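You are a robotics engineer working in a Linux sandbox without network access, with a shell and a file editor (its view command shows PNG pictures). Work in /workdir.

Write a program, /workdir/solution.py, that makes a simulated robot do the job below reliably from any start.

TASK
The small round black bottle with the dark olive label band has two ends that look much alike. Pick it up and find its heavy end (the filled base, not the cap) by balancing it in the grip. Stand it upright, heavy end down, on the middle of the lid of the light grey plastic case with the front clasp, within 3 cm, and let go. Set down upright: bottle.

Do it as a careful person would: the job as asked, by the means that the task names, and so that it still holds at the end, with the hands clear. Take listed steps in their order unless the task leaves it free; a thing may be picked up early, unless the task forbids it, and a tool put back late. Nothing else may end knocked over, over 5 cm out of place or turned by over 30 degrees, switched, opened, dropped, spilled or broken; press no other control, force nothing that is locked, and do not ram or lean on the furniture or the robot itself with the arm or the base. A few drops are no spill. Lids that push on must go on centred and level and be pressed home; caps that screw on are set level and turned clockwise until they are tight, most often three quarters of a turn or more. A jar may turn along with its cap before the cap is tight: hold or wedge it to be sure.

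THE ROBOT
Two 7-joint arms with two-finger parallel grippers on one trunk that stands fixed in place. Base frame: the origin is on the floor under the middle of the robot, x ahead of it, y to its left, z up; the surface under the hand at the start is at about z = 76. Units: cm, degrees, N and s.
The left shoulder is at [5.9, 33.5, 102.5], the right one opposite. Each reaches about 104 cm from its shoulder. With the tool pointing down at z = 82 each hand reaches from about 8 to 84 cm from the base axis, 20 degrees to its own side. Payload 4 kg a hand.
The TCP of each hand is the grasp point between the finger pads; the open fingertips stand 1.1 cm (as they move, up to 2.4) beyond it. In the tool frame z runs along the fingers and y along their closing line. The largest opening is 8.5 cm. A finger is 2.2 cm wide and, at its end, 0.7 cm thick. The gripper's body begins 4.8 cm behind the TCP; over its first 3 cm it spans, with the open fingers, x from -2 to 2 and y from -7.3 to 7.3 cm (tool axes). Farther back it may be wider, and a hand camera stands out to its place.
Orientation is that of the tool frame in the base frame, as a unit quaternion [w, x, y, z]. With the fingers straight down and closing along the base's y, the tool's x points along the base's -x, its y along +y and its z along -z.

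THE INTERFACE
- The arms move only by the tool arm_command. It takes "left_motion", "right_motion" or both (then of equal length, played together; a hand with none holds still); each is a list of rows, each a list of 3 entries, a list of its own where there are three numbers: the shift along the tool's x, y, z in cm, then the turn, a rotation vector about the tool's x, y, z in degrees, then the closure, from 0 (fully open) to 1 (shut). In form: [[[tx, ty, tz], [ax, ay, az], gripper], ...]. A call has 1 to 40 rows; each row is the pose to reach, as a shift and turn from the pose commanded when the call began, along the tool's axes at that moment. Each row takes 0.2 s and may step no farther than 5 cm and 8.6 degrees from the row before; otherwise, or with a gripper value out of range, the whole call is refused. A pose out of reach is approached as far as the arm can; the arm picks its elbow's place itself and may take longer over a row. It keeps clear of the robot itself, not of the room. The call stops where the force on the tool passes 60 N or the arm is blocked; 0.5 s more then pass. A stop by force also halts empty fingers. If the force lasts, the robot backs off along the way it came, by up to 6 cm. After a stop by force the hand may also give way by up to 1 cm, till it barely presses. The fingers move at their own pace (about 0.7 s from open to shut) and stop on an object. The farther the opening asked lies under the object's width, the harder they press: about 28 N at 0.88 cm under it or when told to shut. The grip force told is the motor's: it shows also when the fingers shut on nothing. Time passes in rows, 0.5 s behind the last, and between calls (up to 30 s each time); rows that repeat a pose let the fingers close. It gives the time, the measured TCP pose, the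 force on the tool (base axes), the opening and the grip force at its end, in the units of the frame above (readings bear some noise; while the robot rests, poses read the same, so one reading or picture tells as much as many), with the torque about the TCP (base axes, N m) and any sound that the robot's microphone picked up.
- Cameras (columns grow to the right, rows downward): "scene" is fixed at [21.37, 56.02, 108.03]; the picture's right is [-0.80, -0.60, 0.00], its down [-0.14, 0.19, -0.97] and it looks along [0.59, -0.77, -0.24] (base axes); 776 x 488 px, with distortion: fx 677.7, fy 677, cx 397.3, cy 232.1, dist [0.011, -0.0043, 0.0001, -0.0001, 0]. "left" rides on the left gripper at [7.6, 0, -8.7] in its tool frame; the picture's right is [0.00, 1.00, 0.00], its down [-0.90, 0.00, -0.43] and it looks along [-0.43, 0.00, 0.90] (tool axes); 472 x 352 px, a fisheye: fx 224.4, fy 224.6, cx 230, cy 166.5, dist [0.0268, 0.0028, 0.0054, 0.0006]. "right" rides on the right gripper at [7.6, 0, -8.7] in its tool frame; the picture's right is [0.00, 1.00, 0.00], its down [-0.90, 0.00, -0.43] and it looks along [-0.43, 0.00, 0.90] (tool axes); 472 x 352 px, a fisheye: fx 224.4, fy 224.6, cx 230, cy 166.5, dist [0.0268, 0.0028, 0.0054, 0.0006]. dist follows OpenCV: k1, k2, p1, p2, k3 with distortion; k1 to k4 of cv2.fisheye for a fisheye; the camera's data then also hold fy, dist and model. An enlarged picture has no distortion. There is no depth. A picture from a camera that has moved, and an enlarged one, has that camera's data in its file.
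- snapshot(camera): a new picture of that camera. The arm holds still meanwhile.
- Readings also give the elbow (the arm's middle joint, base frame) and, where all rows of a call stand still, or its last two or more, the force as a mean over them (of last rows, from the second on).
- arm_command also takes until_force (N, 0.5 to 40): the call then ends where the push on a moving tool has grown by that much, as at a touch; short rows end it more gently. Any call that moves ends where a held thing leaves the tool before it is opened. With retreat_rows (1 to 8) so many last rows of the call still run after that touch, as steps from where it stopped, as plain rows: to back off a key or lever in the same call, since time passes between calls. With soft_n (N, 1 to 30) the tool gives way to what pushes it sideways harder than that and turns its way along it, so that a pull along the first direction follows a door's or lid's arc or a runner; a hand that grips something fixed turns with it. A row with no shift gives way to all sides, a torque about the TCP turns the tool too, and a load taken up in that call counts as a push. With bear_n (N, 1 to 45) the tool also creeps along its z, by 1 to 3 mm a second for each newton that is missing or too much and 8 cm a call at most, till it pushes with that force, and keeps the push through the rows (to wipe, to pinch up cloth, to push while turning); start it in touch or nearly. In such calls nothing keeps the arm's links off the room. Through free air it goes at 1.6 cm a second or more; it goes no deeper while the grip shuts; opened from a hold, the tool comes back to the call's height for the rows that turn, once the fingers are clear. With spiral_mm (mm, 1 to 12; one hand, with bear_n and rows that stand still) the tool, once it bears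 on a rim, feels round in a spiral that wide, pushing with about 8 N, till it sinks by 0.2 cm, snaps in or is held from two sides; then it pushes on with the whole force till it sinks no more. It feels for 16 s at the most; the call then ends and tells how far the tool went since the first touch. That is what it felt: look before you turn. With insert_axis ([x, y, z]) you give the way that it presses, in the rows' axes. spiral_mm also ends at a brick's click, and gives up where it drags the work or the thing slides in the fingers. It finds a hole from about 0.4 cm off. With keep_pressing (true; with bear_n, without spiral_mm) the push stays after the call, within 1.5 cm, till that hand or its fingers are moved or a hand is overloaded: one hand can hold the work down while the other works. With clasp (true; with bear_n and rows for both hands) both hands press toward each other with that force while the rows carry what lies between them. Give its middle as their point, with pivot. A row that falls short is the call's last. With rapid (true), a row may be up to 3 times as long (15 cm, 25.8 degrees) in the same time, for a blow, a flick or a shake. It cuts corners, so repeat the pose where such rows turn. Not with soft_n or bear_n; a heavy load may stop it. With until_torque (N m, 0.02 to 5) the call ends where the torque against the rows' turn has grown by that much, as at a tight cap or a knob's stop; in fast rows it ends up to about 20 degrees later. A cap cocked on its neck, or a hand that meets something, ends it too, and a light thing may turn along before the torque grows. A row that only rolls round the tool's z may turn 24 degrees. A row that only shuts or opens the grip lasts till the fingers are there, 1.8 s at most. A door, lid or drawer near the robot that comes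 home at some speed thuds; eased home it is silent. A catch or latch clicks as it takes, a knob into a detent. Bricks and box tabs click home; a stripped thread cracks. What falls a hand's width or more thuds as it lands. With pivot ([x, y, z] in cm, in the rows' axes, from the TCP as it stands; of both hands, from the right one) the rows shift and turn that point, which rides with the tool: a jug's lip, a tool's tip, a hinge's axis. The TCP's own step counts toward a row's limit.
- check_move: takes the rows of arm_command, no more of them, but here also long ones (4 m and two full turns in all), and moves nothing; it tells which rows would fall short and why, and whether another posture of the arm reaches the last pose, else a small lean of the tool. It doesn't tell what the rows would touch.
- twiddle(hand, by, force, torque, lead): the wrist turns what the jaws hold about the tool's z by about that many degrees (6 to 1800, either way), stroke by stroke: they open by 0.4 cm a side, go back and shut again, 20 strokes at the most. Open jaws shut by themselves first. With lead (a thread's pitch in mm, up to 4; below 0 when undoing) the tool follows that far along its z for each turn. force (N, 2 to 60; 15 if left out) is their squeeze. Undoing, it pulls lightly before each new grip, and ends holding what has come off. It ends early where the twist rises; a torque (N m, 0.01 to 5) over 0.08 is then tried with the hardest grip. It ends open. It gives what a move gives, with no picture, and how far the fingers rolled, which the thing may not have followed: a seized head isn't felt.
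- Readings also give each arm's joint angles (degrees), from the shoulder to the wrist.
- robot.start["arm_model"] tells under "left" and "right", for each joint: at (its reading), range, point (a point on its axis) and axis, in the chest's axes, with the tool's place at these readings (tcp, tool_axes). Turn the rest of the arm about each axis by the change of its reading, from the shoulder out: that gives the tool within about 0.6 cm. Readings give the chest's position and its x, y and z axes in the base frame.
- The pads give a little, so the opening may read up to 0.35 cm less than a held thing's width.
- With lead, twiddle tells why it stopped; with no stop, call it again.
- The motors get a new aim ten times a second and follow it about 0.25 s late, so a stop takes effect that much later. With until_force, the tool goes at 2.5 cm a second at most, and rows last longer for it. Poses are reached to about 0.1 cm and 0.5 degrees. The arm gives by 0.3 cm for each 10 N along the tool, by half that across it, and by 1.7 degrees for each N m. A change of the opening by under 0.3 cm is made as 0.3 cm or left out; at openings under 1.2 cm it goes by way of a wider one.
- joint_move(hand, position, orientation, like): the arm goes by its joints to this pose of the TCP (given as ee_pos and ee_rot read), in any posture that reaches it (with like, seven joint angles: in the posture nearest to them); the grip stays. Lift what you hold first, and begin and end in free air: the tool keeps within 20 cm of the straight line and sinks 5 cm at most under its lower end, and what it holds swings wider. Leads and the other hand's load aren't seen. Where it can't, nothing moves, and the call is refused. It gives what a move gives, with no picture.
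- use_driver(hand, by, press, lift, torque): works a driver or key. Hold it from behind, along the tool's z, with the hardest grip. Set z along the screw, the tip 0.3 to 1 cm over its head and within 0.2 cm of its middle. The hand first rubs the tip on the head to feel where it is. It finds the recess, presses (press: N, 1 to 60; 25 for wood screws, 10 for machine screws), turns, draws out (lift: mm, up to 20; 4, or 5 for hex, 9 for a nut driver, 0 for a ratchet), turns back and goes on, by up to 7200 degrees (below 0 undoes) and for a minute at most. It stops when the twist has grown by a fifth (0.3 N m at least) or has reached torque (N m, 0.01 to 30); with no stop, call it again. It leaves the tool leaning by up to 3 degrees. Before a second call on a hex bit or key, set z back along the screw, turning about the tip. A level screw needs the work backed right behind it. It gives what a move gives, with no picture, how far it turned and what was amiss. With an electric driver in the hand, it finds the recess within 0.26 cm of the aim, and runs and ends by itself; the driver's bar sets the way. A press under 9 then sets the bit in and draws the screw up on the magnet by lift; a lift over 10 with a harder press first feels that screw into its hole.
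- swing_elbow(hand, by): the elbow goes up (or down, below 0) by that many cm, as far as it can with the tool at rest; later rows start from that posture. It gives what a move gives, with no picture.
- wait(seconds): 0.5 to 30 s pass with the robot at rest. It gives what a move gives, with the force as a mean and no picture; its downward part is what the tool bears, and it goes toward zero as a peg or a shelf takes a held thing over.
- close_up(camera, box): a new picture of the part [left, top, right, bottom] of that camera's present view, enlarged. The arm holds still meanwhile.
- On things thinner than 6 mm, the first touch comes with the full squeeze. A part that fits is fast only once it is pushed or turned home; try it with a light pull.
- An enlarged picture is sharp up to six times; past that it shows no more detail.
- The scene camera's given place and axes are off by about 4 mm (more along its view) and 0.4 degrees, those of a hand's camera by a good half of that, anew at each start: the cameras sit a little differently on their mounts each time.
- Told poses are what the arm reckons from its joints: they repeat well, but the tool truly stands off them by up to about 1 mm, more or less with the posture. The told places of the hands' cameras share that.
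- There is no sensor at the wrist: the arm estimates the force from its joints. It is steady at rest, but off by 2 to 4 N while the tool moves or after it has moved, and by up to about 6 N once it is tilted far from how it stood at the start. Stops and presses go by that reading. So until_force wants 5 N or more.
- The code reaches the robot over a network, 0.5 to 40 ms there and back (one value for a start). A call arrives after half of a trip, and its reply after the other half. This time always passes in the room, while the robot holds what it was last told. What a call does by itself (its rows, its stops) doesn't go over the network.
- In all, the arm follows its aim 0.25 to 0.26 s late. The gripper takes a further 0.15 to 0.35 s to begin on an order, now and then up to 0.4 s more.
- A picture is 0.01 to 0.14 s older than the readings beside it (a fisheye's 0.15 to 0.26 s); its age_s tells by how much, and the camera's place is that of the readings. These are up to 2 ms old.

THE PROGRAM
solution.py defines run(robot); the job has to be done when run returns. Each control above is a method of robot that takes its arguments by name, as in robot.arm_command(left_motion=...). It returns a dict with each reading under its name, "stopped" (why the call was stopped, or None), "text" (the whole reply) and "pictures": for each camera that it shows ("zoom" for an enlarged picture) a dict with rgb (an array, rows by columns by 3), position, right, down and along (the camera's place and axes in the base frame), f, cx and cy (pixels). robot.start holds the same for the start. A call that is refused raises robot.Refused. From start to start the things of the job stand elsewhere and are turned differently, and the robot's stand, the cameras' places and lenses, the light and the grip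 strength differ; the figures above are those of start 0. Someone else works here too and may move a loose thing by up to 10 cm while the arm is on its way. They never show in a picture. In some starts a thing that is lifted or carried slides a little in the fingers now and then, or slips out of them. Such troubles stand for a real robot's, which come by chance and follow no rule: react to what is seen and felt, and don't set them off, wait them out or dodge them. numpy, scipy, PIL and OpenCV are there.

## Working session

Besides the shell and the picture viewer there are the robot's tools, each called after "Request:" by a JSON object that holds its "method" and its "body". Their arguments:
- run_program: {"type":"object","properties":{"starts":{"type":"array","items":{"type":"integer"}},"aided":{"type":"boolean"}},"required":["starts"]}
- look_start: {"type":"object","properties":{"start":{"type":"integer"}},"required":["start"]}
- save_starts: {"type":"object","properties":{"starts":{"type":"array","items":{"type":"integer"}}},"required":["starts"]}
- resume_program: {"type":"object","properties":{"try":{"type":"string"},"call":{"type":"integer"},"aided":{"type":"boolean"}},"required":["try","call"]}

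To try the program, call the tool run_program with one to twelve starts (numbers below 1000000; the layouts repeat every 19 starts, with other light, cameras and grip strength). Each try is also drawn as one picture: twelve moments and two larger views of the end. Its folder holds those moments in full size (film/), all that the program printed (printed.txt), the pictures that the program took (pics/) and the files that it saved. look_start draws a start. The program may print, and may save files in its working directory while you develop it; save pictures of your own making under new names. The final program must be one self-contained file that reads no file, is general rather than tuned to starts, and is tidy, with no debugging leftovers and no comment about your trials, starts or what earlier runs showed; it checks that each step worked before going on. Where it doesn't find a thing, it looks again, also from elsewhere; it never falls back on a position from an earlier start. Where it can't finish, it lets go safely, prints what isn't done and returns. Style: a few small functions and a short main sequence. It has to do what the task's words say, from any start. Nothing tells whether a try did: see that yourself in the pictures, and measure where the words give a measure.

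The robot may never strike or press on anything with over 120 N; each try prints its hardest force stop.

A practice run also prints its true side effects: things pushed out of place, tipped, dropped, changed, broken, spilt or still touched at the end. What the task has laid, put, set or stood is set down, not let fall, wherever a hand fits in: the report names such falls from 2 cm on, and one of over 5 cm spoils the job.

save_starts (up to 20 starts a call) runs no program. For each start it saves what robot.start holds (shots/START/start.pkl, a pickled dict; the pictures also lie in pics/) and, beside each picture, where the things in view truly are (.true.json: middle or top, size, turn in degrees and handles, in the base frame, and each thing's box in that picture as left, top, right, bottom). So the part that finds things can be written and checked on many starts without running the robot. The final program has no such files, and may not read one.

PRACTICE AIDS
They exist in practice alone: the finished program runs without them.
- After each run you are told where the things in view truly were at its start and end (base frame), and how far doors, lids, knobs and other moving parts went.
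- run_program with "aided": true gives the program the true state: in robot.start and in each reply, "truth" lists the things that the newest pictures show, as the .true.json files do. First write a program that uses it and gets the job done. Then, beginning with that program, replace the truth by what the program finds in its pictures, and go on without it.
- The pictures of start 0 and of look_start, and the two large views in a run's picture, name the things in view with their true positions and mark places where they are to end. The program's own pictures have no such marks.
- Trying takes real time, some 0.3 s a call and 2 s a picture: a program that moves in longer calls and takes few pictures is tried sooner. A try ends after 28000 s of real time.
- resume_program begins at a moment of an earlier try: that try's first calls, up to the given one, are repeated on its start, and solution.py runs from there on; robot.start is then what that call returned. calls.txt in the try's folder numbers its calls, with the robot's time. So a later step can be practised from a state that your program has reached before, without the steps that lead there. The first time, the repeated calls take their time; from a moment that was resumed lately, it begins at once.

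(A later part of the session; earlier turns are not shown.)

Request:
{"method": "run_program", "body": {"starts": [21,23,24,25,26,27,28,29,30,31], "aided": true}}

```text
start 21: the program ran to its end; ended at 97 s after 81 calls; force stops 0; side effects: none; picture: runs/010_start21/film.png
truly, at the start (base frame, cm): flux bottle middle [68.1, -16.6, 77.6], turned -93.0 degrees; socket set case middle [70.2, 6.2, 78.0], turned -69.0 degrees; flux bottle cap middle [66.5, -16.5, 77.7], turned -93.0 degrees; desk display middle [77.0, -17.0, 81.0], turned -91.0 degrees; loyalty card middle [87.4, 21.4, 76.0], turned -101.0 degrees
truly, at the end (base frame, cm): flux bottle middle [70.3, 6.3, 82.0], turned 115.0 degrees; socket set case middle [70.2, 6.2, 78.0], turned -69.0 degrees; flux bottle cap middle [70.3, 6.3, 83.6], turned 115.0 degrees; desk display middle [77.0, -17.0, 81.0], turned -91.0 degrees; screw bag middle [89.5, 3.9, 76.5], its own corners [[84.8, 2.5, 76.5], [90.9, -0.8, 76.4], [94.0, 5.1, 76.5], [88.1, 8.3, 76.6]], 100% lying open; mounting screw middle [89.3, 4.7, 76.3], turned 6.0 degrees; mounting screw middle [89.7, 3.7, 76.3], turned 13.0 degrees; mounting screw middle [90.2, 2.8, 76.2], turned 18.0 degrees; loyalty card middle [87.4, 21.4, 76.0], turned -101.0 degrees; near clamp screw middle [94.0, 5.8, 78.7], turned to 0.0 degrees (shut 720.0, open 0.0); white dimmer knob middle [94.2, 12.6, 81.4], turned to 0.0 degrees (shut 0.0, open 300.0); first plate screw middle [94.8, 8.4, 80.6], turned to 1080.0 degrees (shut 1080.0, open 0.0); white dimmer middle [94.2, 12.6, 79.3], turned -82.0 degrees; clamp strap middle [95.2, 5.9, 78.5], slid to 0.01 (shut 0.2, open 0.0); second plate screw middle [93.6, 16.7, 80.6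], turned to 1080.0 degrees (shut 1080.0, open 0.0); white metal box middle [94.3, 11.8, 78.0], turned -82.0 degrees
truly, parts that move: near clamp screw turns from 720 (shut) to 0 (open) degrees: 0 at the start, 0 to 0 on the way, 0 at the end; wire stripper handle turns from 0 (shut) to 18 (open) degrees: 0 at the start, 0 to 0 on the way, 0 at the end; clamp strap slides from 2 (shut) to 0 (open) mm: 0.1 at the start, 0.1 to 0.1 on the way, 0.1 at the end; white dimmer knob turns from 0 (shut) to 300 (open) degrees: 0 at the start, 0 to 0 on the way, 0 at the end; first plate screw turns from 1080 (shut) to 0 (open) degrees: 1080 at the start, 1080 to 1080 on the way, 1080 at the end; far clamp screw turns from 720 (shut) to 0 (open) degrees: 0 at the start, 0 to 0 on the way, 0 at the end; second plate screw turns from 1080 (shut) to 0 (open) degrees: 1080 at the start, 1080 to 1080 on the way, 1080 at the end

start 23: the program ran to its end; ended at 126 s after 111 calls; force stops 0; side effects: none; picture: runs/010_start23/film.png
truly, at the start (base frame, cm): flux bottle middle [68.1, -16.6, 77.6], turned -93.0 degrees; socket set case middle [71.4, 3.9, 78.0], turned -176.0 degrees; flux bottle cap middle [66.5, -16.5, 77.7], turned -93.0 degrees; desk display middle [77.0, -17.0, 81.0], turned -91.0 degrees; extension cord middle [87.0, -25.3, 76.4]
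truly, at the end (base frame, cm): flux bottle middle [71.4, 4.0, 82.0], turned 115.0 degrees; socket set case middle [71.4, 3.9, 78.0], turned -176.0 degrees; flux bottle cap middle [71.4, 4.0, 83.6], turned 115.0 degrees; desk display middle [77.0, -17.0, 81.0], turned -91.0 degrees; screw bag middle [89.5, 3.9, 76.5], its own corners [[84.8, 2.5, 76.5], [90.9, -0.8, 76.4], [94.0, 5.1, 76.5], [88.1, 8.3, 76.6]], 100% lying open; mounting screw middle [89.3, 4.7, 76.3], turned 6.0 degrees; mounting screw middle [89.7, 3.7, 76.3], turned 13.0 degrees; mounting screw middle [90.2, 2.8, 76.2], turned 18.0 degrees; near clamp screw middle [94.0, 5.8, 78.7], turned to 0.0 degrees (shut 720.0, open 0.0); first plate screw middle [94.8, 8.5, 80.6], turned to 1080.0 degrees (shut 1080.0, open 0.0); white dimmer knob middle [94.2, 12.6, 81.4], turned to 0.0 degrees (shut 0.0, open 300.0); loyalty card middle [87.4, 21.4, 76.0], turned -101.0 degrees; clamp strap middle [95.2, 5.9, 78.5], slid to 0.01 (shut 0.2, open 0.0); extension cord middle [91.0, -11.6, 76.6]; white dimmer middle [94.2, 12.6, 79.3], turned -82.0 degrees; white metal box middle [94.3, 11.8, 78.0], turned -82.0 degrees
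truly, parts that move: near clamp screw turns from 720 (shut) to 0 (open) degrees: 0 at the start, 0 to 0 on the way, 0 at the end; wire stripper handle turns from 0 (shut) to 18 (open) degrees: 0 at the start, 0 to 0 on the way, 0 at the end; clamp strap slides from 2 (shut) to 0 (open) mm: 0.1 at the start, 0.1 to 0.1 on the way, 0.1 at the end; white dimmer knob turns from 0 (shut) to 300 (open) degrees: 0 at the start, 0 to 0 on the way, 0 at the end; far clamp screw turns from 720 (shut) to 0 (open) degrees: 0 at the start, 0 to 0 on the way, 0 at the end; first plate screw turns from 1080 (shut) to 0 (open) degrees: 1080 at the start, 1080 to 1080 on the way, 1080 at the end

start 24: the program ran to its end; ended at 105 s after 92 calls; force stops 0; side effects: none; picture: runs/010_start24/film.png
truly, at the start (base frame, cm): flux bottle middle [73.1, -6.6, 77.6], turned -93.0 degrees; socket set case middle [73.2, 13.7, 78.0], turned -151.0 degrees; flux bottle cap middle [71.5, -6.5, 77.7], turned -93.0 degrees; desk display middle [82.0, -7.0, 81.0], turned -91.0 degrees
truly, at the end (base frame, cm): flux bottle middle [73.4, 13.7, 82.0], turned 118.0 degrees; socket set case middle [73.2, 13.7, 78.0], turned -151.0 degrees; flux bottle cap middle [73.4, 13.7, 83.6], turned 118.0 degrees; desk display middle [82.0, -7.0, 81.0], turned -91.0 degrees; screw bag middle [94.5, 13.9, 76.5], its own corners [[89.8, 12.5, 76.5], [95.9, 9.2, 76.4], [99.0, 15.1, 76.5], [93.1, 18.3, 76.6]], 100% lying open; mounting screw middle [94.3, 14.7, 76.3], turned 6.0 degrees; mounting screw middle [94.7, 13.7, 76.3], turned 13.0 degrees; mounting screw middle [95.2, 12.8, 76.2], turned 18.0 degrees; near clamp screw middle [99.0, 15.8, 78.7], turned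 to 0.0 degrees (shut 720.0, open 0.0); extension cord middle [96.0, -1.7, 76.6]; loyalty card middle [92.4, 31.4, 76.0], turned -101.0 degrees; first plate screw middle [99.8, 18.4, 80.6], turned to 1080.0 degrees (shut 1080.0, open 0.0); white dimmer knob middle [99.2, 22.6, 81.4], turned to 0.0 degrees (shut 0.0, open 300.0); clamp strap middle [100.2, 15.9, 78.5], slid to 0.01 (shut 0.2, open 0.0); white dimmer middle [99.2, 22.6, 79.3], turned -82.0 degrees; white metal box middle [99.3, 21.8, 78.0], turned -82.0 degrees
truly, parts that move: wire stripper handle turns from 0 (shut) to 18 (open) degrees: 0 at the start, 0 to 0 on the way, 0 at the end; spinner wheel turns from 0 (shut) to 360 (open) degrees: -0 at the start, -0 to -0 on the way, -0 at the end; white dimmer knob turns from 0 (shut) to 300 (open) degrees: 0 at the start, 0 to 0 on the way, 0 at the end; near clamp screw turns from 720 (shut) to 0 (open) degrees: 0 at the start, 0 to 0 on the way, 0 at the end; first plate screw turns from 1080 (shut) to 0 (open) degrees: 1080 at the start, 1080 to 1080 on the way, 1080 at the end; clamp strap slides from 2 (shut) to 0 (open) mm: 0.1 at the start, 0.1 to 0.1 on the way, 0.1 at the end

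start 25: the program ran to its end; ended at 115 s after 98 calls; force stops 0; side effects: none; picture: runs/010_start25/film.png
truly, at the start (base frame, cm): flux bottle middle [68.1, -16.6, 77.6], turned -93.0 degrees; socket set case middle [68.1, 4.6, 78.0], turned 128.0 degrees; flux bottle cap middle [66.5, -16.5, 77.7], turned -93.0 degrees; desk display middle [77.0, -17.0, 81.0], turned -91.0 degrees; extension cord middle [87.0, -25.3, 76.4]; extension cord middle [91.0, -11.7, 76.6]; loyalty card middle [87.4, 21.4, 76.0], turned -101.0 degrees; mounting screw middle [89.3, 4.7, 76.3], turned 6.0 degrees; extension cord socket middle [94.2, -34.4, 77.2], turned 20.0 degrees; screw bag middle [89.5, 3.9, 76.5], its own corners [[84.8, 2.5, 76.5], [90.9, -0.8, 76.4], [94.0, 5.1, 76.5], [88.1, 8.3, 76.6]], 100% lying open; mounting screw middle [89.7, 3.7, 76.3], turned 13.0 degrees; mounting screw middle [90.2, 2.8, 76.2], turned 18.0 degrees; white dimmer knob middle [94.2, 12.6, 81.4], turned to 0.0 degrees (shut 0.0, open 300.0); white dimmer middle [94.2, 12.6, 79.3], turned -82.0 degrees; long screwdriver middle [97.4, -2.0, 77.1], turned 67.0 degrees; first plate screw middle [94.8, 8.4, 80.6], turned to 1080.0 degrees (shut 1080.0, open 0.0)
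truly, at the end (base frame, cm): flux bottle middle [68.0, 4.8, 82.0], turned 117.0 degrees; socket set case middle [68.1, 4.6, 78.0], turned 128.0 degrees; flux bottle cap middle [68.0, 4.8, 83.6], turned 117.0 degrees; desk display middle [77.0, -17.0, 81.0], turned -91.0 degrees; screw bag middle [89.5, 3.9, 76.5], its own corners [[84.8, 2.5, 76.5], [90.9, -0.8, 76.4], [94.0, 5.1, 76.5], [88.1, 8.3, 76.6]], 100% lying open; mounting screw middle [89.3, 4.7, 76.3], turned 6.0 degrees; mounting screw middle [89.7, 3.7, 76.3], turned 13.0 degrees; mounting screw middle [90.2, 2.8, 76.2], turned 18.0 degrees; loyalty card middle [87.4, 21.4, 76.0], turned -101.0 degrees; near clamp screw middle [94.0, 5.8, 78.7], turned to 0.0 degrees (shut 720.0, open 0.0); first plate screw middle [94.8, 8.4, 80.6], turned to 1080.0 degrees (shut 1080.0, open 0.0); white dimmer knob middle [94.2, 12.6, 81.4], turned to 0.0 degrees (shut 0.0, open 300.0); white dimmer middle [94.2, 12.6, 79.3], turned -82.0 degrees; clamp strap middle [95.2, 5.9, 78.5], slid to 0.01 (shut 0.2, open 0.0); extension cord middle [91.0, -11.7, 76.6]; white metal box middle [94.3, 11.8, 78.0], turned -82.0 degrees
truly, parts that move: white dimmer knob turns from 0 (shut) to 300 (open) degrees: 0 at the start, 0 to 0 on the way, 0 at the end; first plate screw turns from 1080 (shut) to 0 (open) degrees: 1080 at the start, 1080 to 1080 on the way, 1080 at the end; wire stripper handle turns from 0 (shut) to 18 (open) degrees: 0 at the start, 0 to 0 on the way, 0 at the end; spinner wheel turns from 0 (shut) to 360 (open) degrees: -0 at the start, -0 to -0 on the way, -0 at the end; near clamp screw turns from 720 (shut) to 0 (open) degrees: 0 at the start, 0 to 0 on the way, 0 at the end; clamp strap slides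 from 2 (shut) to 0 (open) mm: 0.1 at the start, 0.1 to 0.1 on the way, 0.1 at the end

start 26: the program ran to its end; ended at 112 s after 97 calls; force stops 0; side effects: none; picture: runs/010_start26/film.png
truly, at the start (base frame, cm): flux bottle middle [63.1, -11.6, 77.6], turned -93.0 degrees; socket set case middle [66.0, 11.0, 78.0], turned 103.0 degrees; flux bottle cap middle [61.5, -11.5, 77.7], turned -93.0 degrees; desk display middle [72.0, -12.0, 81.0], turned -91.0 degrees; extension cord middle [82.0, -20.3, 76.4]; loyalty card middle [82.4, 26.4, 76.0], turned -101.0 degrees
truly, at the end (base frame, cm): flux bottle middle [66.1, 11.0, 82.0], turned 120.0 degrees; socket set case middle [66.0, 11.0, 78.0], turned 103.0 degrees; flux bottle cap middle [66.1, 11.0, 83.6], turned 120.0 degrees; desk display middle [72.0, -12.0, 81.0], turned -91.0 degrees; screw bag middle [84.5, 8.9, 76.5], its own corners [[79.8, 7.5, 76.5], [85.9, 4.2, 76.4], [89.0, 10.1, 76.5], [83.1, 13.3, 76.6]], 100% lying open; mounting screw middle [84.3, 9.7, 76.3], turned 6.0 degrees; mounting screw middle [84.7, 8.7, 76.3], turned 13.0 degrees; mounting screw middle [85.2, 7.8, 76.2], turned 18.0 degrees; near clamp screw middle [89.0, 10.8, 78.7], turned to 0.0 degrees (shut 720.0, open 0.0); loyalty card middle [82.4, 26.4, 76.0], turned -101.0 degrees; first plate screw middle [89.8, 13.5, 80.6], turned to 1080.0 degrees (shut 1080.0, open 0.0); white dimmer knob middle [89.2, 17.6, 81.4], turned to 0.0 degrees (shut 0.0, open 300.0); white dimmer middle [89.2, 17.6, 79.3], turned -82.0 degrees; clamp strap middle [90.2, 10.9, 78.5], slid to 0.01 (shut 0.2, open 0.0); second plate screw middle [88.6, 21.7, 80.6], turned to 1080.0 degrees (shut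 1080.0, open 0.0); white metal box middle [89.3, 16.8, 78.0], turned -82.0 degrees
truly, parts that move: near clamp screw turns from 720 (shut) to 0 (open) degrees: 0 at the start, 0 to 0 on the way, 0 at the end; wire stripper handle turns from 0 (shut) to 18 (open) degrees: 0 at the start, 0 to 0 on the way, 0 at the end; clamp strap slides from 2 (shut) to 0 (open) mm: 0.1 at the start, 0.1 to 0.1 on the way, 0.1 at the end; spinner wheel turns from 0 (shut) to 360 (open) degrees: -0 at the start, -0 to -0 on the way, -0 at the end; white dimmer knob turns from 0 (shut) to 300 (open) degrees: 0 at the start, 0 to 0 on the way, 0 at the end; first plate screw turns from 1080 (shut) to 0 (open) degrees: 1080 at the start, 1080 to 1080 on the way, 1080 at the end; second plate screw turns from 1080 (shut) to 0 (open) degrees: 1080 at the start, 1080 to 1080 on the way, 1080 at the end

start 27: the program ran to its end; ended at 110 s after 94 calls; force stops 0; side effects: none; picture: runs/010_start27/film.png
truly, at the start (base frame, cm): flux bottle middle [68.1, -11.6, 77.6], turned -93.0 degrees; socket set case middle [72.4, 11.1, 78.0], turned 61.0 degrees; flux bottle cap middle [66.5, -11.5, 77.7], turned -93.0 degrees; desk display middle [77.0, -12.0, 81.0], turned -91.0 degrees
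truly, at the end (base frame, cm): flux bottle middle [72.4, 11.1, 82.0], turned 118.0 degrees; socket set case middle [72.4, 11.1, 78.0], turned 61.0 degrees; flux bottle cap middle [72.4, 11.1, 83.6], turned 118.0 degrees; screw bag middle [89.5, 8.9, 76.5], its own corners [[84.8, 7.5, 76.5], [90.9, 4.2, 76.4], [94.0, 10.1, 76.5], [88.1, 13.3, 76.6]], 100% lying open; mounting screw middle [89.3, 9.7, 76.3], turned 6.0 degrees; desk display middle [77.0, -12.0, 81.0], turned -91.0 degrees; mounting screw middle [89.7, 8.7, 76.3], turned 13.0 degrees; mounting screw middle [90.2, 7.8, 76.2], turned 18.0 degrees; near clamp screw middle [94.0, 10.8, 78.7], turned to 0.0 degrees (shut 720.0, open 0.0); loyalty card middle [87.4, 26.4, 76.0], turned -101.0 degrees; first plate screw middle [94.8, 13.4, 80.6], turned to 1080.0 degrees (shut 1080.0, open 0.0); white dimmer knob middle [94.2, 17.6, 81.4], turned to 0.0 degrees (shut 0.0, open 300.0); white dimmer middle [94.2, 17.6, 79.3], turned -82.0 degrees; clamp strap middle [95.2, 10.9, 78.5], slid to 0.01 (shut 0.2, open 0.0); second plate screw middle [93.6, 21.7, 80.6], turned to 1080.0 degrees (shut 1080.0, open 0.0); white metal box middle [94.3, 16.8, 78.0], turned -82.0 degrees
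truly, parts that move: wire stripper handle turns from 0 (shut) to 18 (open) degrees: 0 at the start, 0 to 0 on the way, 0 at the end; spinner wheel turns from 0 (shut) to 360 (open) degrees: -0 at the start, -0 to -0 on the way, -0 at the end; white dimmer knob turns from 0 (shut) to 300 (open) degrees: 0 at the start, 0 to 0 on the way, 0 at the end; second plate screw turns from 1080 (shut) to 0 (open) degrees: 1080 at the start, 1080 to 1080 on the way, 1080 at the end; near clamp screw turns from 720 (shut) to 0 (open) degrees: 0 at the start, 0 to 0 on the way, 0 at the end; first plate screw turns from 1080 (shut) to 0 (open) degrees: 1080 at the start, 1080 to 1080 on the way, 1080 at the end; clamp strap slides from 2 (shut) to 0 (open) mm: 0.1 at the start, 0.1 to 0.1 on the way, 0.1 at the end

start 28: the program ran to its end; ended at 117 s after 103 calls; force stops 0; side effects: none; picture: runs/010_start28/film.png
truly, at the start (base frame, cm): flux bottle middle [68.1, -16.6, 77.6], turned -93.0 degrees; socket set case middle [71.5, 6.3, 78.0], turned -95.0 degrees; flux bottle cap middle [66.5, -16.5, 77.7], turned -93.0 degrees; desk display middle [77.0, -17.0, 81.0], turned -91.0 degrees
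truly, at the end (base frame, cm): flux bottle middle [71.5, 6.2, 82.0], turned 114.0 degrees; socket set case middle [71.5, 6.3, 78.0], turned -95.0 degrees; flux bottle cap middle [71.5, 6.2, 83.6], turned 114.0 degrees; screw bag middle [89.5, 3.9, 76.5], its own corners [[84.8, 2.5, 76.5], [90.9, -0.8, 76.4], [94.0, 5.1, 76.5], [88.1, 8.3, 76.6]], 100% lying open; desk display middle [77.0, -17.0, 81.0], turned -91.0 degrees; mounting screw middle [89.3, 4.7, 76.3], turned 6.0 degrees; mounting screw middle [89.7, 3.7, 76.3], turned 13.0 degrees; mounting screw middle [90.2, 2.8, 76.2], turned 18.0 degrees; loyalty card middle [87.4, 21.4, 76.0], turned -101.0 degrees; near clamp screw middle [94.0, 5.8, 78.7], turned to 0.0 degrees (shut 720.0, open 0.0); white dimmer knob middle [94.2, 12.6, 81.4], turned to 0.0 degrees (shut 0.0, open 300.0); first plate screw middle [94.8, 8.4, 80.6], turned to 1080.0 degrees (shut 1080.0, open 0.0); white dimmer middle [94.2, 12.6, 79.3], turned -82.0 degrees; clamp strap middle [95.2, 5.9, 78.5], slid to 0.01 (shut 0.2, open 0.0); second plate screw middle [93.6, 16.7, 80.6], turned to 1080.0 degrees (shut 1080.0, open 0.0); white metal box middle [94.3, 11.8, 78.0], turned -82.0 degrees
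truly, parts that move: wire stripper handle turns from 0 (shut) to 18 (open) degrees: 0 at the start, 0 to 0 on the way, 0 at the end; spinner wheel turns from 0 (shut) to 360 (open) degrees: -0 at the start, -0 to -0 on the way, -0 at the end; white dimmer knob turns from 0 (shut) to 300 (open) degrees: 0 at the start, 0 to 0 on the way, 0 at the end; second plate screw turns from 1080 (shut) to 0 (open) degrees: 1080 at the start, 1080 to 1080 on the way, 1080 at the end; near clamp screw turns from 720 (shut) to 0 (open) degrees: 0 at the start, 0 to 0 on the way, 0 at the end; first plate screw turns from 1080 (shut) to 0 (open) degrees: 1080 at the start, 1080 to 1080 on the way, 1080 at the end; clamp strap slides from 2 (shut) to 0 (open) mm: 0.1 at the start, 0.1 to 0.1 on the way, 0.1 at the end

start 29: the program ran to its end; ended at 107 s after 92 calls; force stops 0; side effects: none; picture: runs/010_start29/film.png
truly, at the start (base frame, cm): flux bottle middle [68.1, -11.6, 77.6], turned -93.0 degrees; socket set case middle [69.0, 8.4, 78.0], turned 141.0 degrees; flux bottle cap middle [66.5, -11.5, 77.7], turned -93.0 degrees; loyalty card middle [87.4, 26.4, 76.0], turned -101.0 degrees; desk display middle [77.0, -12.0, 81.0], turned -91.0 degrees; black patch cable middle [83.3, 49.1, 76.3]; plastic vial middle [91.3, 35.9, 76.4], turned -86.0 degrees; white dimmer knob middle [94.2, 17.6, 81.4], turned to 0.0 degrees (shut 0.0, open 300.0); mounting screw middle [89.3, 9.7, 76.3], turned 6.0 degrees; white dimmer middle [94.2, 17.6, 79.3], turned -82.0 degrees; screw bag middle [89.5, 8.9, 76.5], its own corners [[84.8, 7.5, 76.5], [90.9, 4.2, 76.4], [94.0, 10.1, 76.5], [88.1, 13.3, 76.6]], 100% lying open; mounting screw middle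 [89.7, 8.7, 76.3], turned 13.0 degrees; white metal box middle [94.3, 16.8, 78.0], turned -82.0 degrees; first plate screw middle [94.8, 13.5, 80.6], turned to 1080.0 degrees (shut 1080.0, open 0.0); mounting screw middle [90.2, 7.8, 76.2], turned 18.0 degrees; near clamp screw middle [94.0, 10.8, 78.7], turned to 0.0 degrees (shut 720.0, open 0.0)
truly, at the end (base frame, cm): flux bottle middle [69.2, 8.4, 82.0], turned 117.0 degrees; socket set case middle [69.0, 8.4, 78.0], turned 141.0 degrees; flux bottle cap middle [69.2, 8.4, 83.6], turned 117.0 degrees; desk display middle [77.0, -12.0, 81.0], turned -91.0 degrees; screw bag middle [89.5, 8.9, 76.5], its own corners [[84.8, 7.5, 76.5], [90.9, 4.2, 76.4], [94.0, 10.1, 76.5], [88.1, 13.3, 76.6]], 100% lying open; mounting screw middle [89.3, 9.7, 76.3], turned 6.0 degrees; mounting screw middle [89.7, 8.7, 76.3], turned 13.0 degrees; mounting screw middle [90.2, 7.8, 76.2], turned 18.0 degrees; near clamp screw middle [94.0, 10.8, 78.7], turned to 0.0 degrees (shut 720.0, open 0.0); extension cord middle [91.0, -6.6, 76.6]; first plate screw middle [94.8, 13.5, 80.6], turned to 1080.0 degrees (shut 1080.0, open 0.0); loyalty card middle [87.4, 26.4, 76.0], turned -101.0 degrees; white dimmer knob middle [94.2, 17.6, 81.4], turned to 0.0 degrees (shut 0.0, open 300.0); clamp strap middle [95.2, 10.9, 78.5], slid to 0.01 (shut 0.2, open 0.0); white dimmer middle [94.2, 17.6, 79.3], turned -82.0 degrees; white metal box middle [94.3, 16.8, 78.0], turned -82.0 degrees
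truly, parts that move: white dimmer knob turns from 0 (shut) to 300 (open) degrees: 0 at the start, 0 to 0 on the way, 0 at the end; first plate screw turns from 1080 (shut) to 0 (open) degrees: 1080 at the start, 1080 to 1080 on the way, 1080 at the end; near clamp screw turns from 720 (shut) to 0 (open) degrees: 0 at the start, 0 to 0 on the way, 0 at the end; wire stripper handle turns from 0 (shut) to 18 (open) degrees: 0 at the start, 0 to 0 on the way, 0 at the end; spinner wheel turns from 0 (shut) to 360 (open) degrees: -0 at the start, -0 to -0 on the way, -0 at the end; clamp strap slides from 2 (shut) to 0 (open) mm: 0.1 at the start, 0.1 to 0.1 on the way, 0.1 at the end

start 30: the program ran to its end; ended at 121 s after 103 calls; force stops 0; side effects: none; picture: runs/010_start30/film.png
truly, at the start (base frame, cm): flux bottle middle [73.1, -11.6, 77.6], turned -93.0 degrees; socket set case middle [76.9, 8.2, 78.0], turned 159.0 degrees; flux bottle cap middle [71.5, -11.5, 77.7], turned -93.0 degrees; desk display middle [82.0, -12.0, 81.0], turned -91.0 degrees; loyalty card middle [92.4, 26.4, 76.0], turned -101.0 degrees; black patch cable middle [88.3, 49.1, 76.3]; extension cord middle [92.0, -20.3, 76.4]
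truly, at the end (base frame, cm): flux bottle middle [76.9, 8.2, 82.0], turned 114.0 degrees; socket set case middle [76.9, 8.2, 78.0], turned 159.0 degrees; flux bottle cap middle [76.9, 8.2, 83.6], turned 114.0 degrees; desk display middle [82.0, -12.0, 81.0], turned -91.0 degrees; screw bag middle [94.5, 8.9, 76.5], its own corners [[89.8, 7.5, 76.5], [95.9, 4.2, 76.4], [99.0, 10.1, 76.5], [93.1, 13.3, 76.6]], 100% lying open; mounting screw middle [94.3, 9.7, 76.3], turned 6.0 degrees; mounting screw middle [94.7, 8.7, 76.3], turned 13.0 degrees; mounting screw middle [95.2, 7.8, 76.2], turned 18.0 degrees; near clamp screw middle [99.0, 10.8, 78.7], turned to 0.0 degrees (shut 720.0, open 0.0); first plate screw middle [99.8, 13.4, 80.6], turned to 1080.0 degrees (shut 1080.0, open 0.0); extension cord middle [96.0, -6.7, 76.6]; white dimmer knob middle [99.2, 17.6, 81.4], turned to 0.0 degrees (shut 0.0, open 300.0); clamp strap middle [100.2, 10.9, 78.5], slid to 0.01 (shut 0.2, open 0.0); loyalty card middle [92.4, 26.4, 76.0], turned -101.0 degrees; white dimmer middle [99.2, 17.6, 79.3], turned -82.0 degrees; white metal box middle [99.3, 16.8, 78.0], turned -82.0 degrees
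truly, parts that move: near clamp screw turns from 720 (shut) to 0 (open) degrees: 0 at the start, 0 to 0 on the way, 0 at the end; wire stripper handle turns from 0 (shut) to 18 (open) degrees: 0 at the start, 0 to 0 on the way, 0 at the end; clamp strap slides from 2 (shut) to 0 (open) mm: 0.1 at the start, 0.1 to 0.1 on the way, 0.1 at the end; first plate screw turns from 1080 (shut) to 0 (open) degrees: 1080 at the start, 1080 to 1080 on the way, 1080 at the end; white dimmer knob turns from 0 (shut) to 300 (open) degrees: 0 at the start, 0 to 0 on the way, 0 at the end

start 31: the program ran to its end; ended at 105 s after 90 calls; force stops 0; side effects: none; picture: runs/010_start31/film.png
truly, at the start (base frame, cm): flux bottle middle [68.1, -6.6, 77.6], turned -93.0 degrees; socket set case middle [72.2, 14.3, 78.0], turned -101.0 degrees; flux bottle cap middle [66.5, -6.5, 77.7], turned -93.0 degrees; desk display middle [77.0, -7.0, 81.0], turned -91.0 degrees; extension cord middle [87.0, -15.3, 76.4]
truly, at the end (base frame, cm): flux bottle middle [72.3, 14.4, 82.0], turned 120.0 degrees; socket set case middle [72.2, 14.3, 78.0], turned -101.0 degrees; flux bottle cap middle [72.3, 14.4, 83.6], turned 120.0 degrees; desk display middle [77.0, -7.0, 81.0], turned -91.0 degrees; screw bag middle [89.5, 13.9, 76.5], its own corners [[84.8, 12.5, 76.5], [90.9, 9.2, 76.4], [94.0, 15.1, 76.5], [88.1, 18.3, 76.6]], 100% lying open; mounting screw middle [89.3, 14.7, 76.3], turned 6.0 degrees; mounting screw middle [89.7, 13.7, 76.3], turned 13.0 degrees; mounting screw middle [90.2, 12.8, 76.2], turned 18.0 degrees; near clamp screw middle [94.0, 15.8, 78.7], turned to 0.0 degrees (shut 720.0, open 0.0); first plate screw middle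 [94.8, 18.4, 80.6], turned to 1080.0 degrees (shut 1080.0, open 0.0); white dimmer knob middle [94.2, 22.6, 81.4], turned to 0.0 degrees (shut 0.0, open 300.0); clamp strap middle [95.2, 15.9, 78.5], slid to 0.01 (shut 0.2, open 0.0); loyalty card middle [87.4, 31.4, 76.0], turned -101.0 degrees; extension cord middle [91.0, -1.7, 76.6]; white dimmer middle [94.2, 22.6, 79.3], turned -82.0 degrees; white metal box middle [94.3, 21.8, 78.0], turned -82.0 degrees
truly, parts that move: wire stripper handle turns from 0 (shut) to 18 (open) degrees: 0 at the start, 0 to 0 on the way, 0 at the end; first plate screw turns from 1080 (shut) to 0 (open) degrees: 1080 at the start, 1080 to 1080 on the way, 1080 at the end; spinner wheel turns from 0 (shut) to 360 (open) degrees: -0 at the start, -0 to -0 on the way, -0 at the end; white dimmer knob turns from 0 (shut) to 300 (open) degrees: 0 at the start, 0 to 0 on the way, 0 at the end; near clamp screw turns from 720 (shut) to 0 (open) degrees: 0 at the start, 0 to 0 on the way, 0 at the end; clamp strap slides from 2 (shut) to 0 (open) mm: 0.1 at the start, 0.1 to 0.1 on the way, 0.1 at the end
```

```bash
cd /workdir/runs; for d in 010_*; do echo == $d; grep -E "^(start|hover|near|TRIAL|no pinch|LOST|STOP|END|in hand|case)" $d/log.txt | sed -e 's/array//g; s/  */ /g' | cut -c1-130 | grep -v -E "^(hover|case)" | sed -E 's/^(TRIAL.*sink -?[0-9]+).*/\1/' | tr '\n' ';'; echo; done
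```

```text
== 010_start21
start (([ 67.901, -16.588, 77.612]), -3.0, 1) survey (([ 67.901, -16.588, 77.612]), -3.0, 1) [70.2, 6.2, 78.0];near [ 67.901 -16.588 77.612] -3.0;TRIAL x -1.88 f 4.57 4.0 r 2.42 dz 0.7 sink 18;TRIAL x 1.96 f 4.40 4.7 r 2.24 dz 1.3 sink 1;TRIAL x -1.87 f 4.37 4.0 r 2.33 dz 0.7 sink 18;TRIAL x 1.82 f 4.30 4.1 r 2.37 dz 1.2 sink 1;in hand (([ 66.3, -16.4, 80.9]), 190.0, 1, ([ 0., 0., -1.])) [-0.218 0.023 1.422];in hand (([70.2, 6.2, 83.7]), 205.0, 1, ([ 0., 0., -1.])) [-0.241 -0.007 1.402];END (([70.3, 6.3, 82.2]), 205.0, 0, ([ 0., 0., -1.]));
== 010_start23
start (([ 67.901, -16.588, 77.612]), -3.0, 1) survey (([ 67.901, -16.588, 77.612]), -3.0, 1) [71.4, 3.9, 78.0];near [ 67.901 -16.588 77.612] -3.0;TRIAL x -1.52 f 2.53 2.5 r 1.67 dz 0.6 sink 19;TRIAL x 1.43 f 2.93 2.9 r 2.05 dz 1.1 sink -6;TRIAL x -0.89 f 2.70 2.9 r 3.03 dz 1.1 sink 1;TRIAL x 1.27 f 3.03 3.8 r 2.38 dz 1.2 sink -1;in hand (([ 66.288, -15.912, 80.899]), 195.0, 1, ([ 0.062, 0.062, -0.996])) [-0.176 0.145 1.505];in hand (([71.3, 4. , 83.6]), 204.0, 1, ([ 0., 0., -1.])) [-0.23 0.126 1.442];END (([71.4, 4. , 82.2]), 205.0, 0, ([ 0., 0., -1.]));
== 010_start24
start (([72.901, -6.588, 77.612]), -3.0, 1) survey (([72.901, -6.588, 77.612]), -3.0, 1) [73.2, 13.7, 78.0];near [72.901 -6.588 77.612] -3.0;TRIAL x -1.03 f 1.80 1.5 r 1.75 dz 1.0 sink 10;TRIAL x 1.04 f 2.10 1.8 r 2.02 dz 1.2 sink 1;TRIAL x -0.75 f 1.70 1.6 r 2.26 dz 0.8 sink 24;TRIAL x 0.57 f 1.80 1.3 r 3.17 dz 1.2 sink 1;in hand (([71.288, -6.7 , 81. ]), 188.0, 1, ([ 0.062, 0. , -0.998])) [-0.311 -0.026 1.544];in hand (([73.3, 13.7, 83.7]), 208.0, 1, ([ 0., 0., -1.])) [-0.291 -0.014 1.449];END (([73.4, 13.7, 82.2]), 208.0, 0, ([ 0., 0., -1.]));
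== 010_start25
start (([ 67.901, -16.588, 77.612]), -3.0, 1) survey (([ 67.901, -16.588, 77.612]), -3.0, 1) [68.1, 4.6, 78.0];near [ 67.901 -16.588 77.612] -3.0;TRIAL x -1.41 f 2.97 2.9 r 2.10 dz 0.6 sink 19;TRIAL x 1.51 f 2.57 2.8 r 1.70 dz 1.2 sink -3;TRIAL x -0.96 f 2.07 1.6 r 2.16 dz 1.1 sink 4;TRIAL x 1.29 f 2.70 2.8 r 2.09 dz 1.3 sink 1;in hand (([ 66.1, -16.1, 80.8]), 193.0, 1, ([ 0., 0., -1.])) [-0.08 0.165 1.453];in hand (([68. , 4.7, 83.6]), 206.0, 1, ([ 0., 0., -1.])) [-0.115 0.164 1.432];END (([68. , 4.8, 82.2]), 207.0, 0, ([ 0., 0., -1.]));
== 010_start26
start (([ 62.901, -11.588, 77.612]), -3.0, 1) survey (([ 62.901, -11.588, 77.612]), -3.0, 1) [66.0, 11.0, 78.0];near [ 62.901 -11.588 77.612] -3.0;no pinch -1 [(0.615, 0.1), (0.62, 2.2), (0.62, 2.6), (0.62, 0.2), (0.625, 17.0), (0.62, 1.3), (0.625, 17.0), (0.62, 1.7)];TRIAL x 1.52 f 2.77 2.6 r 1.82 dz 1.0 sink -5;TRIAL x -0.71 f 1.70 1.3 r 2.38 dz 0.8 sink 20;TRIAL x 1.20 f 3.13 2.9 r 2.62 dz 1.3 sink 1;in hand (([ 61.388, -11.8 , 80.7 ]), 189.0, 1, ([ 0.062, 0. , -0.998])) [-0.123 -0.02 1.692];in hand (([66.1, 11. , 83.4]), 210.0, 1, ([ 0., 0., -1.])) [-0.108 -0.03 1.722];END (([66.1, 11. , 82.2]), 210.0, 0, ([ 0., 0., -1.]));
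== 010_start27
start (([ 67.901, -11.588, 77.612]), -3.0, 1) survey (([ 67.901, -11.588, 77.612]), -3.0, 1) [72.4, 11.1, 78.0];near [ 67.901 -11.588 77.612] -3.0;TRIAL x -1.14 f 2.30 2.2 r 2.02 dz 0.9 sink 10;TRIAL x 1.51 f 2.43 3.0 r 1.61 dz 1.2 sink -2;TRIAL x -0.94 f 1.87 1.5 r 1.99 dz 0.8 sink 20;TRIAL x 1.10 f 2.67 3.0 r 2.43 dz 1.3 sink 1;in hand (([ 66.1, -11.5, 80.9]), 192.0, 1, ([ 0., 0., -1.])) [-0.117 -0.048 1.402];in hand (([72.4, 11.1, 83.6]), 208.0, 1, ([ 0., 0., -1.])) [-0.181 0.058 1.44 ];END (([72.4, 11.1, 82.2]), 208.0, 0, ([ 0., 0., -1.]));
== 010_start28
start (([ 67.901, -16.588, 77.612]), -3.0, 1) survey (([ 67.901, -16.588, 77.612]), -3.0, 1) [71.5, 6.3, 78.0];near [ 67.901 -16.588 77.612] -3.0;TRIAL x -1.71 f 3.23 2.9 r 1.89 dz 0.6 sink 18;TRIAL x 1.48 f 2.77 3.2 r 1.86 dz 0.9 sink -10;TRIAL x -0.98 f 2.53 2.7 r 2.59 dz 1.0 sink 11;TRIAL x 1.33 f 3.13 3.1 r 2.35 dz 1.3 sink 1;in hand (([ 66.3, -17. , 81. ]), 190.0, 1, ([ 0., 0., -1.])) [-0.276 -0.025 1.424];in hand (([71.5, 6.3, 83.7]), 204.0, 1, ([ 0., 0., -1.])) [-0.311 -0.004 1.393];END (([71.5, 6.2, 82.2]), 204.0, 0, ([ 0., 0., -1.]));
== 010_start29
start (([ 67.901, -11.588, 77.612]), -3.0, 1) survey (([ 67.901, -11.588, 77.612]), -3.0, 1) [69.0, 8.4, 78.0];near [ 67.901 -11.588 77.612] -3.0;TRIAL x -1.44 f 3.10 3.5 r 2.15 dz 1.1 sink 2;TRIAL x 1.89 f 4.13 4.4 r 2.19 dz 1.2 sink 1;TRIAL x -1.37 f 3.07 3.1 r 2.24 dz 1.0 sink 5;TRIAL x 1.56 f 4.13 4.3 r 2.64 dz 1.3 sink 1;in hand (([ 66.5, -11.7, 81.1]), 192.0, 1, ([ 0., 0., -1.])) [-0.429 0.021 1.469];in hand (([69.188, 8.4 , 83.9 ]), 207.0, 1, ([ 0.062, 0. , -0.998])) [-0.506 -0.04 1.398];END (([69.2, 8.4, 82.2]), 207.0, 0, ([ 0., 0., -1.]));
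== 010_start30
start (([ 72.901, -11.588, 77.612]), -3.0, 1) survey (([ 72.901, -11.588, 77.612]), -3.0, 1) [76.9, 8.2, 78.0];near [ 72.901 -11.588 77.612] -3.0;TRIAL x -2.01 f 3.50 3.9 r 1.74 dz 1.0 sink 3;TRIAL x 1.81 f 4.17 3.4 r 2.30 dz 1.2 sink 1;TRIAL x -1.51 f 3.93 4.1 r 2.61 dz 1.1 sink 5;TRIAL x 1.63 f 4.13 4.1 r 2.54 dz 1.2 sink 1;in hand (([ 71.4, -11.6, 80.9]), 190.0, 1, ([ 0., 0., -1.])) [-0.189 0.02 1.471];in hand (([76.9, 8.2, 83.7]), 203.0, 1, ([ 0., 0., -1.])) [-0.237 -0.031 1.467];END (([76.9, 8.2, 82.2]), 204.0, 0, ([ 0., 0., -1.]));
== 010_start31
start (([67.901, -6.588, 77.612]), -3.0, 1) survey (([67.901, -6.588, 77.612]), -3.0, 1) [72.2, 14.3, 78.0];near [67.901 -6.588 77.612] -3.0;TRIAL x -1.06 f 1.97 1.6 r 1.85 dz 0.7 sink 21;TRIAL x 1.47 f 2.43 2.6 r 1.65 dz 0.6 sink -18;TRIAL x -0.80 f 1.70 1.7 r 2.14 dz 0.8 sink 24;no pinch 1 [(0.63, 1.0), (0.635, 17.2), (0.63, 1.4), (0.635, 17.0), (0.63, 1.0), (0.635, 17.3), (0.63, 1.4), (0.635, 17.5)];in hand (([66.2, -6.4, 81. ]), 192.0, 1, ([ 0., 0., -1.])) [-0.332 0.008 1.464];in hand (([72.2, 14.4, 83.7]), 210.0, 1, ([ 0., 0., -1.])) [-0.315 0.101 1.46 ];END (([72.3, 14.4, 82.2]), 210.0, 0, ([ 0., 0., -1.]));
```

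```bash
cd /workdir/dev; cat > data.py <<'EOF'
import pickle, glob, numpy as np
from PIL import Image
def load(pat=('009_*','010_*')):
    out={}
    for p in pat:
        for d in sorted(glob.glob('/workdir/runs/'+p)):
            try: out[d.split('/')[-1]]=pickle.load(open(d+'/data.pkl','rb'))
            except FileNotFoundError: pass
    return out
def sheet(ims,cols,w,out='/tmp/a.png'):
    ims=[Image.fromarray(np.ascontiguousarray(i).astype(np.uint8)).convert('RGB') for i in ims]
    ims=[i.resize((w,int(i.height*w/i.width)),Image.LANCZOS) for i in ims]
    H=max(i.height for i in ims)
    M=Image.new('RGB',(w*min(cols,len(ims)),H*((len(ims)+cols-1)//cols)))
    for k,i in enumerate(ims): M.paste(i,(w*(k%cols),H*(k//cols)))
    M.save(out)
def pick(D,tag,n=0): 
    return [[e for e in v if e['tag']==tag][n] for v in D.values()]
EOF
python3 -c "
from data import *
D=load(); ims=[]
for t in ['survey','hover','lifted','held3','stood']:
    ims+=[e['pic']['rgb'] for e in pick(D,t)][2:12:2]
sheet(ims,5,310)"
```

```text
(no output)
```

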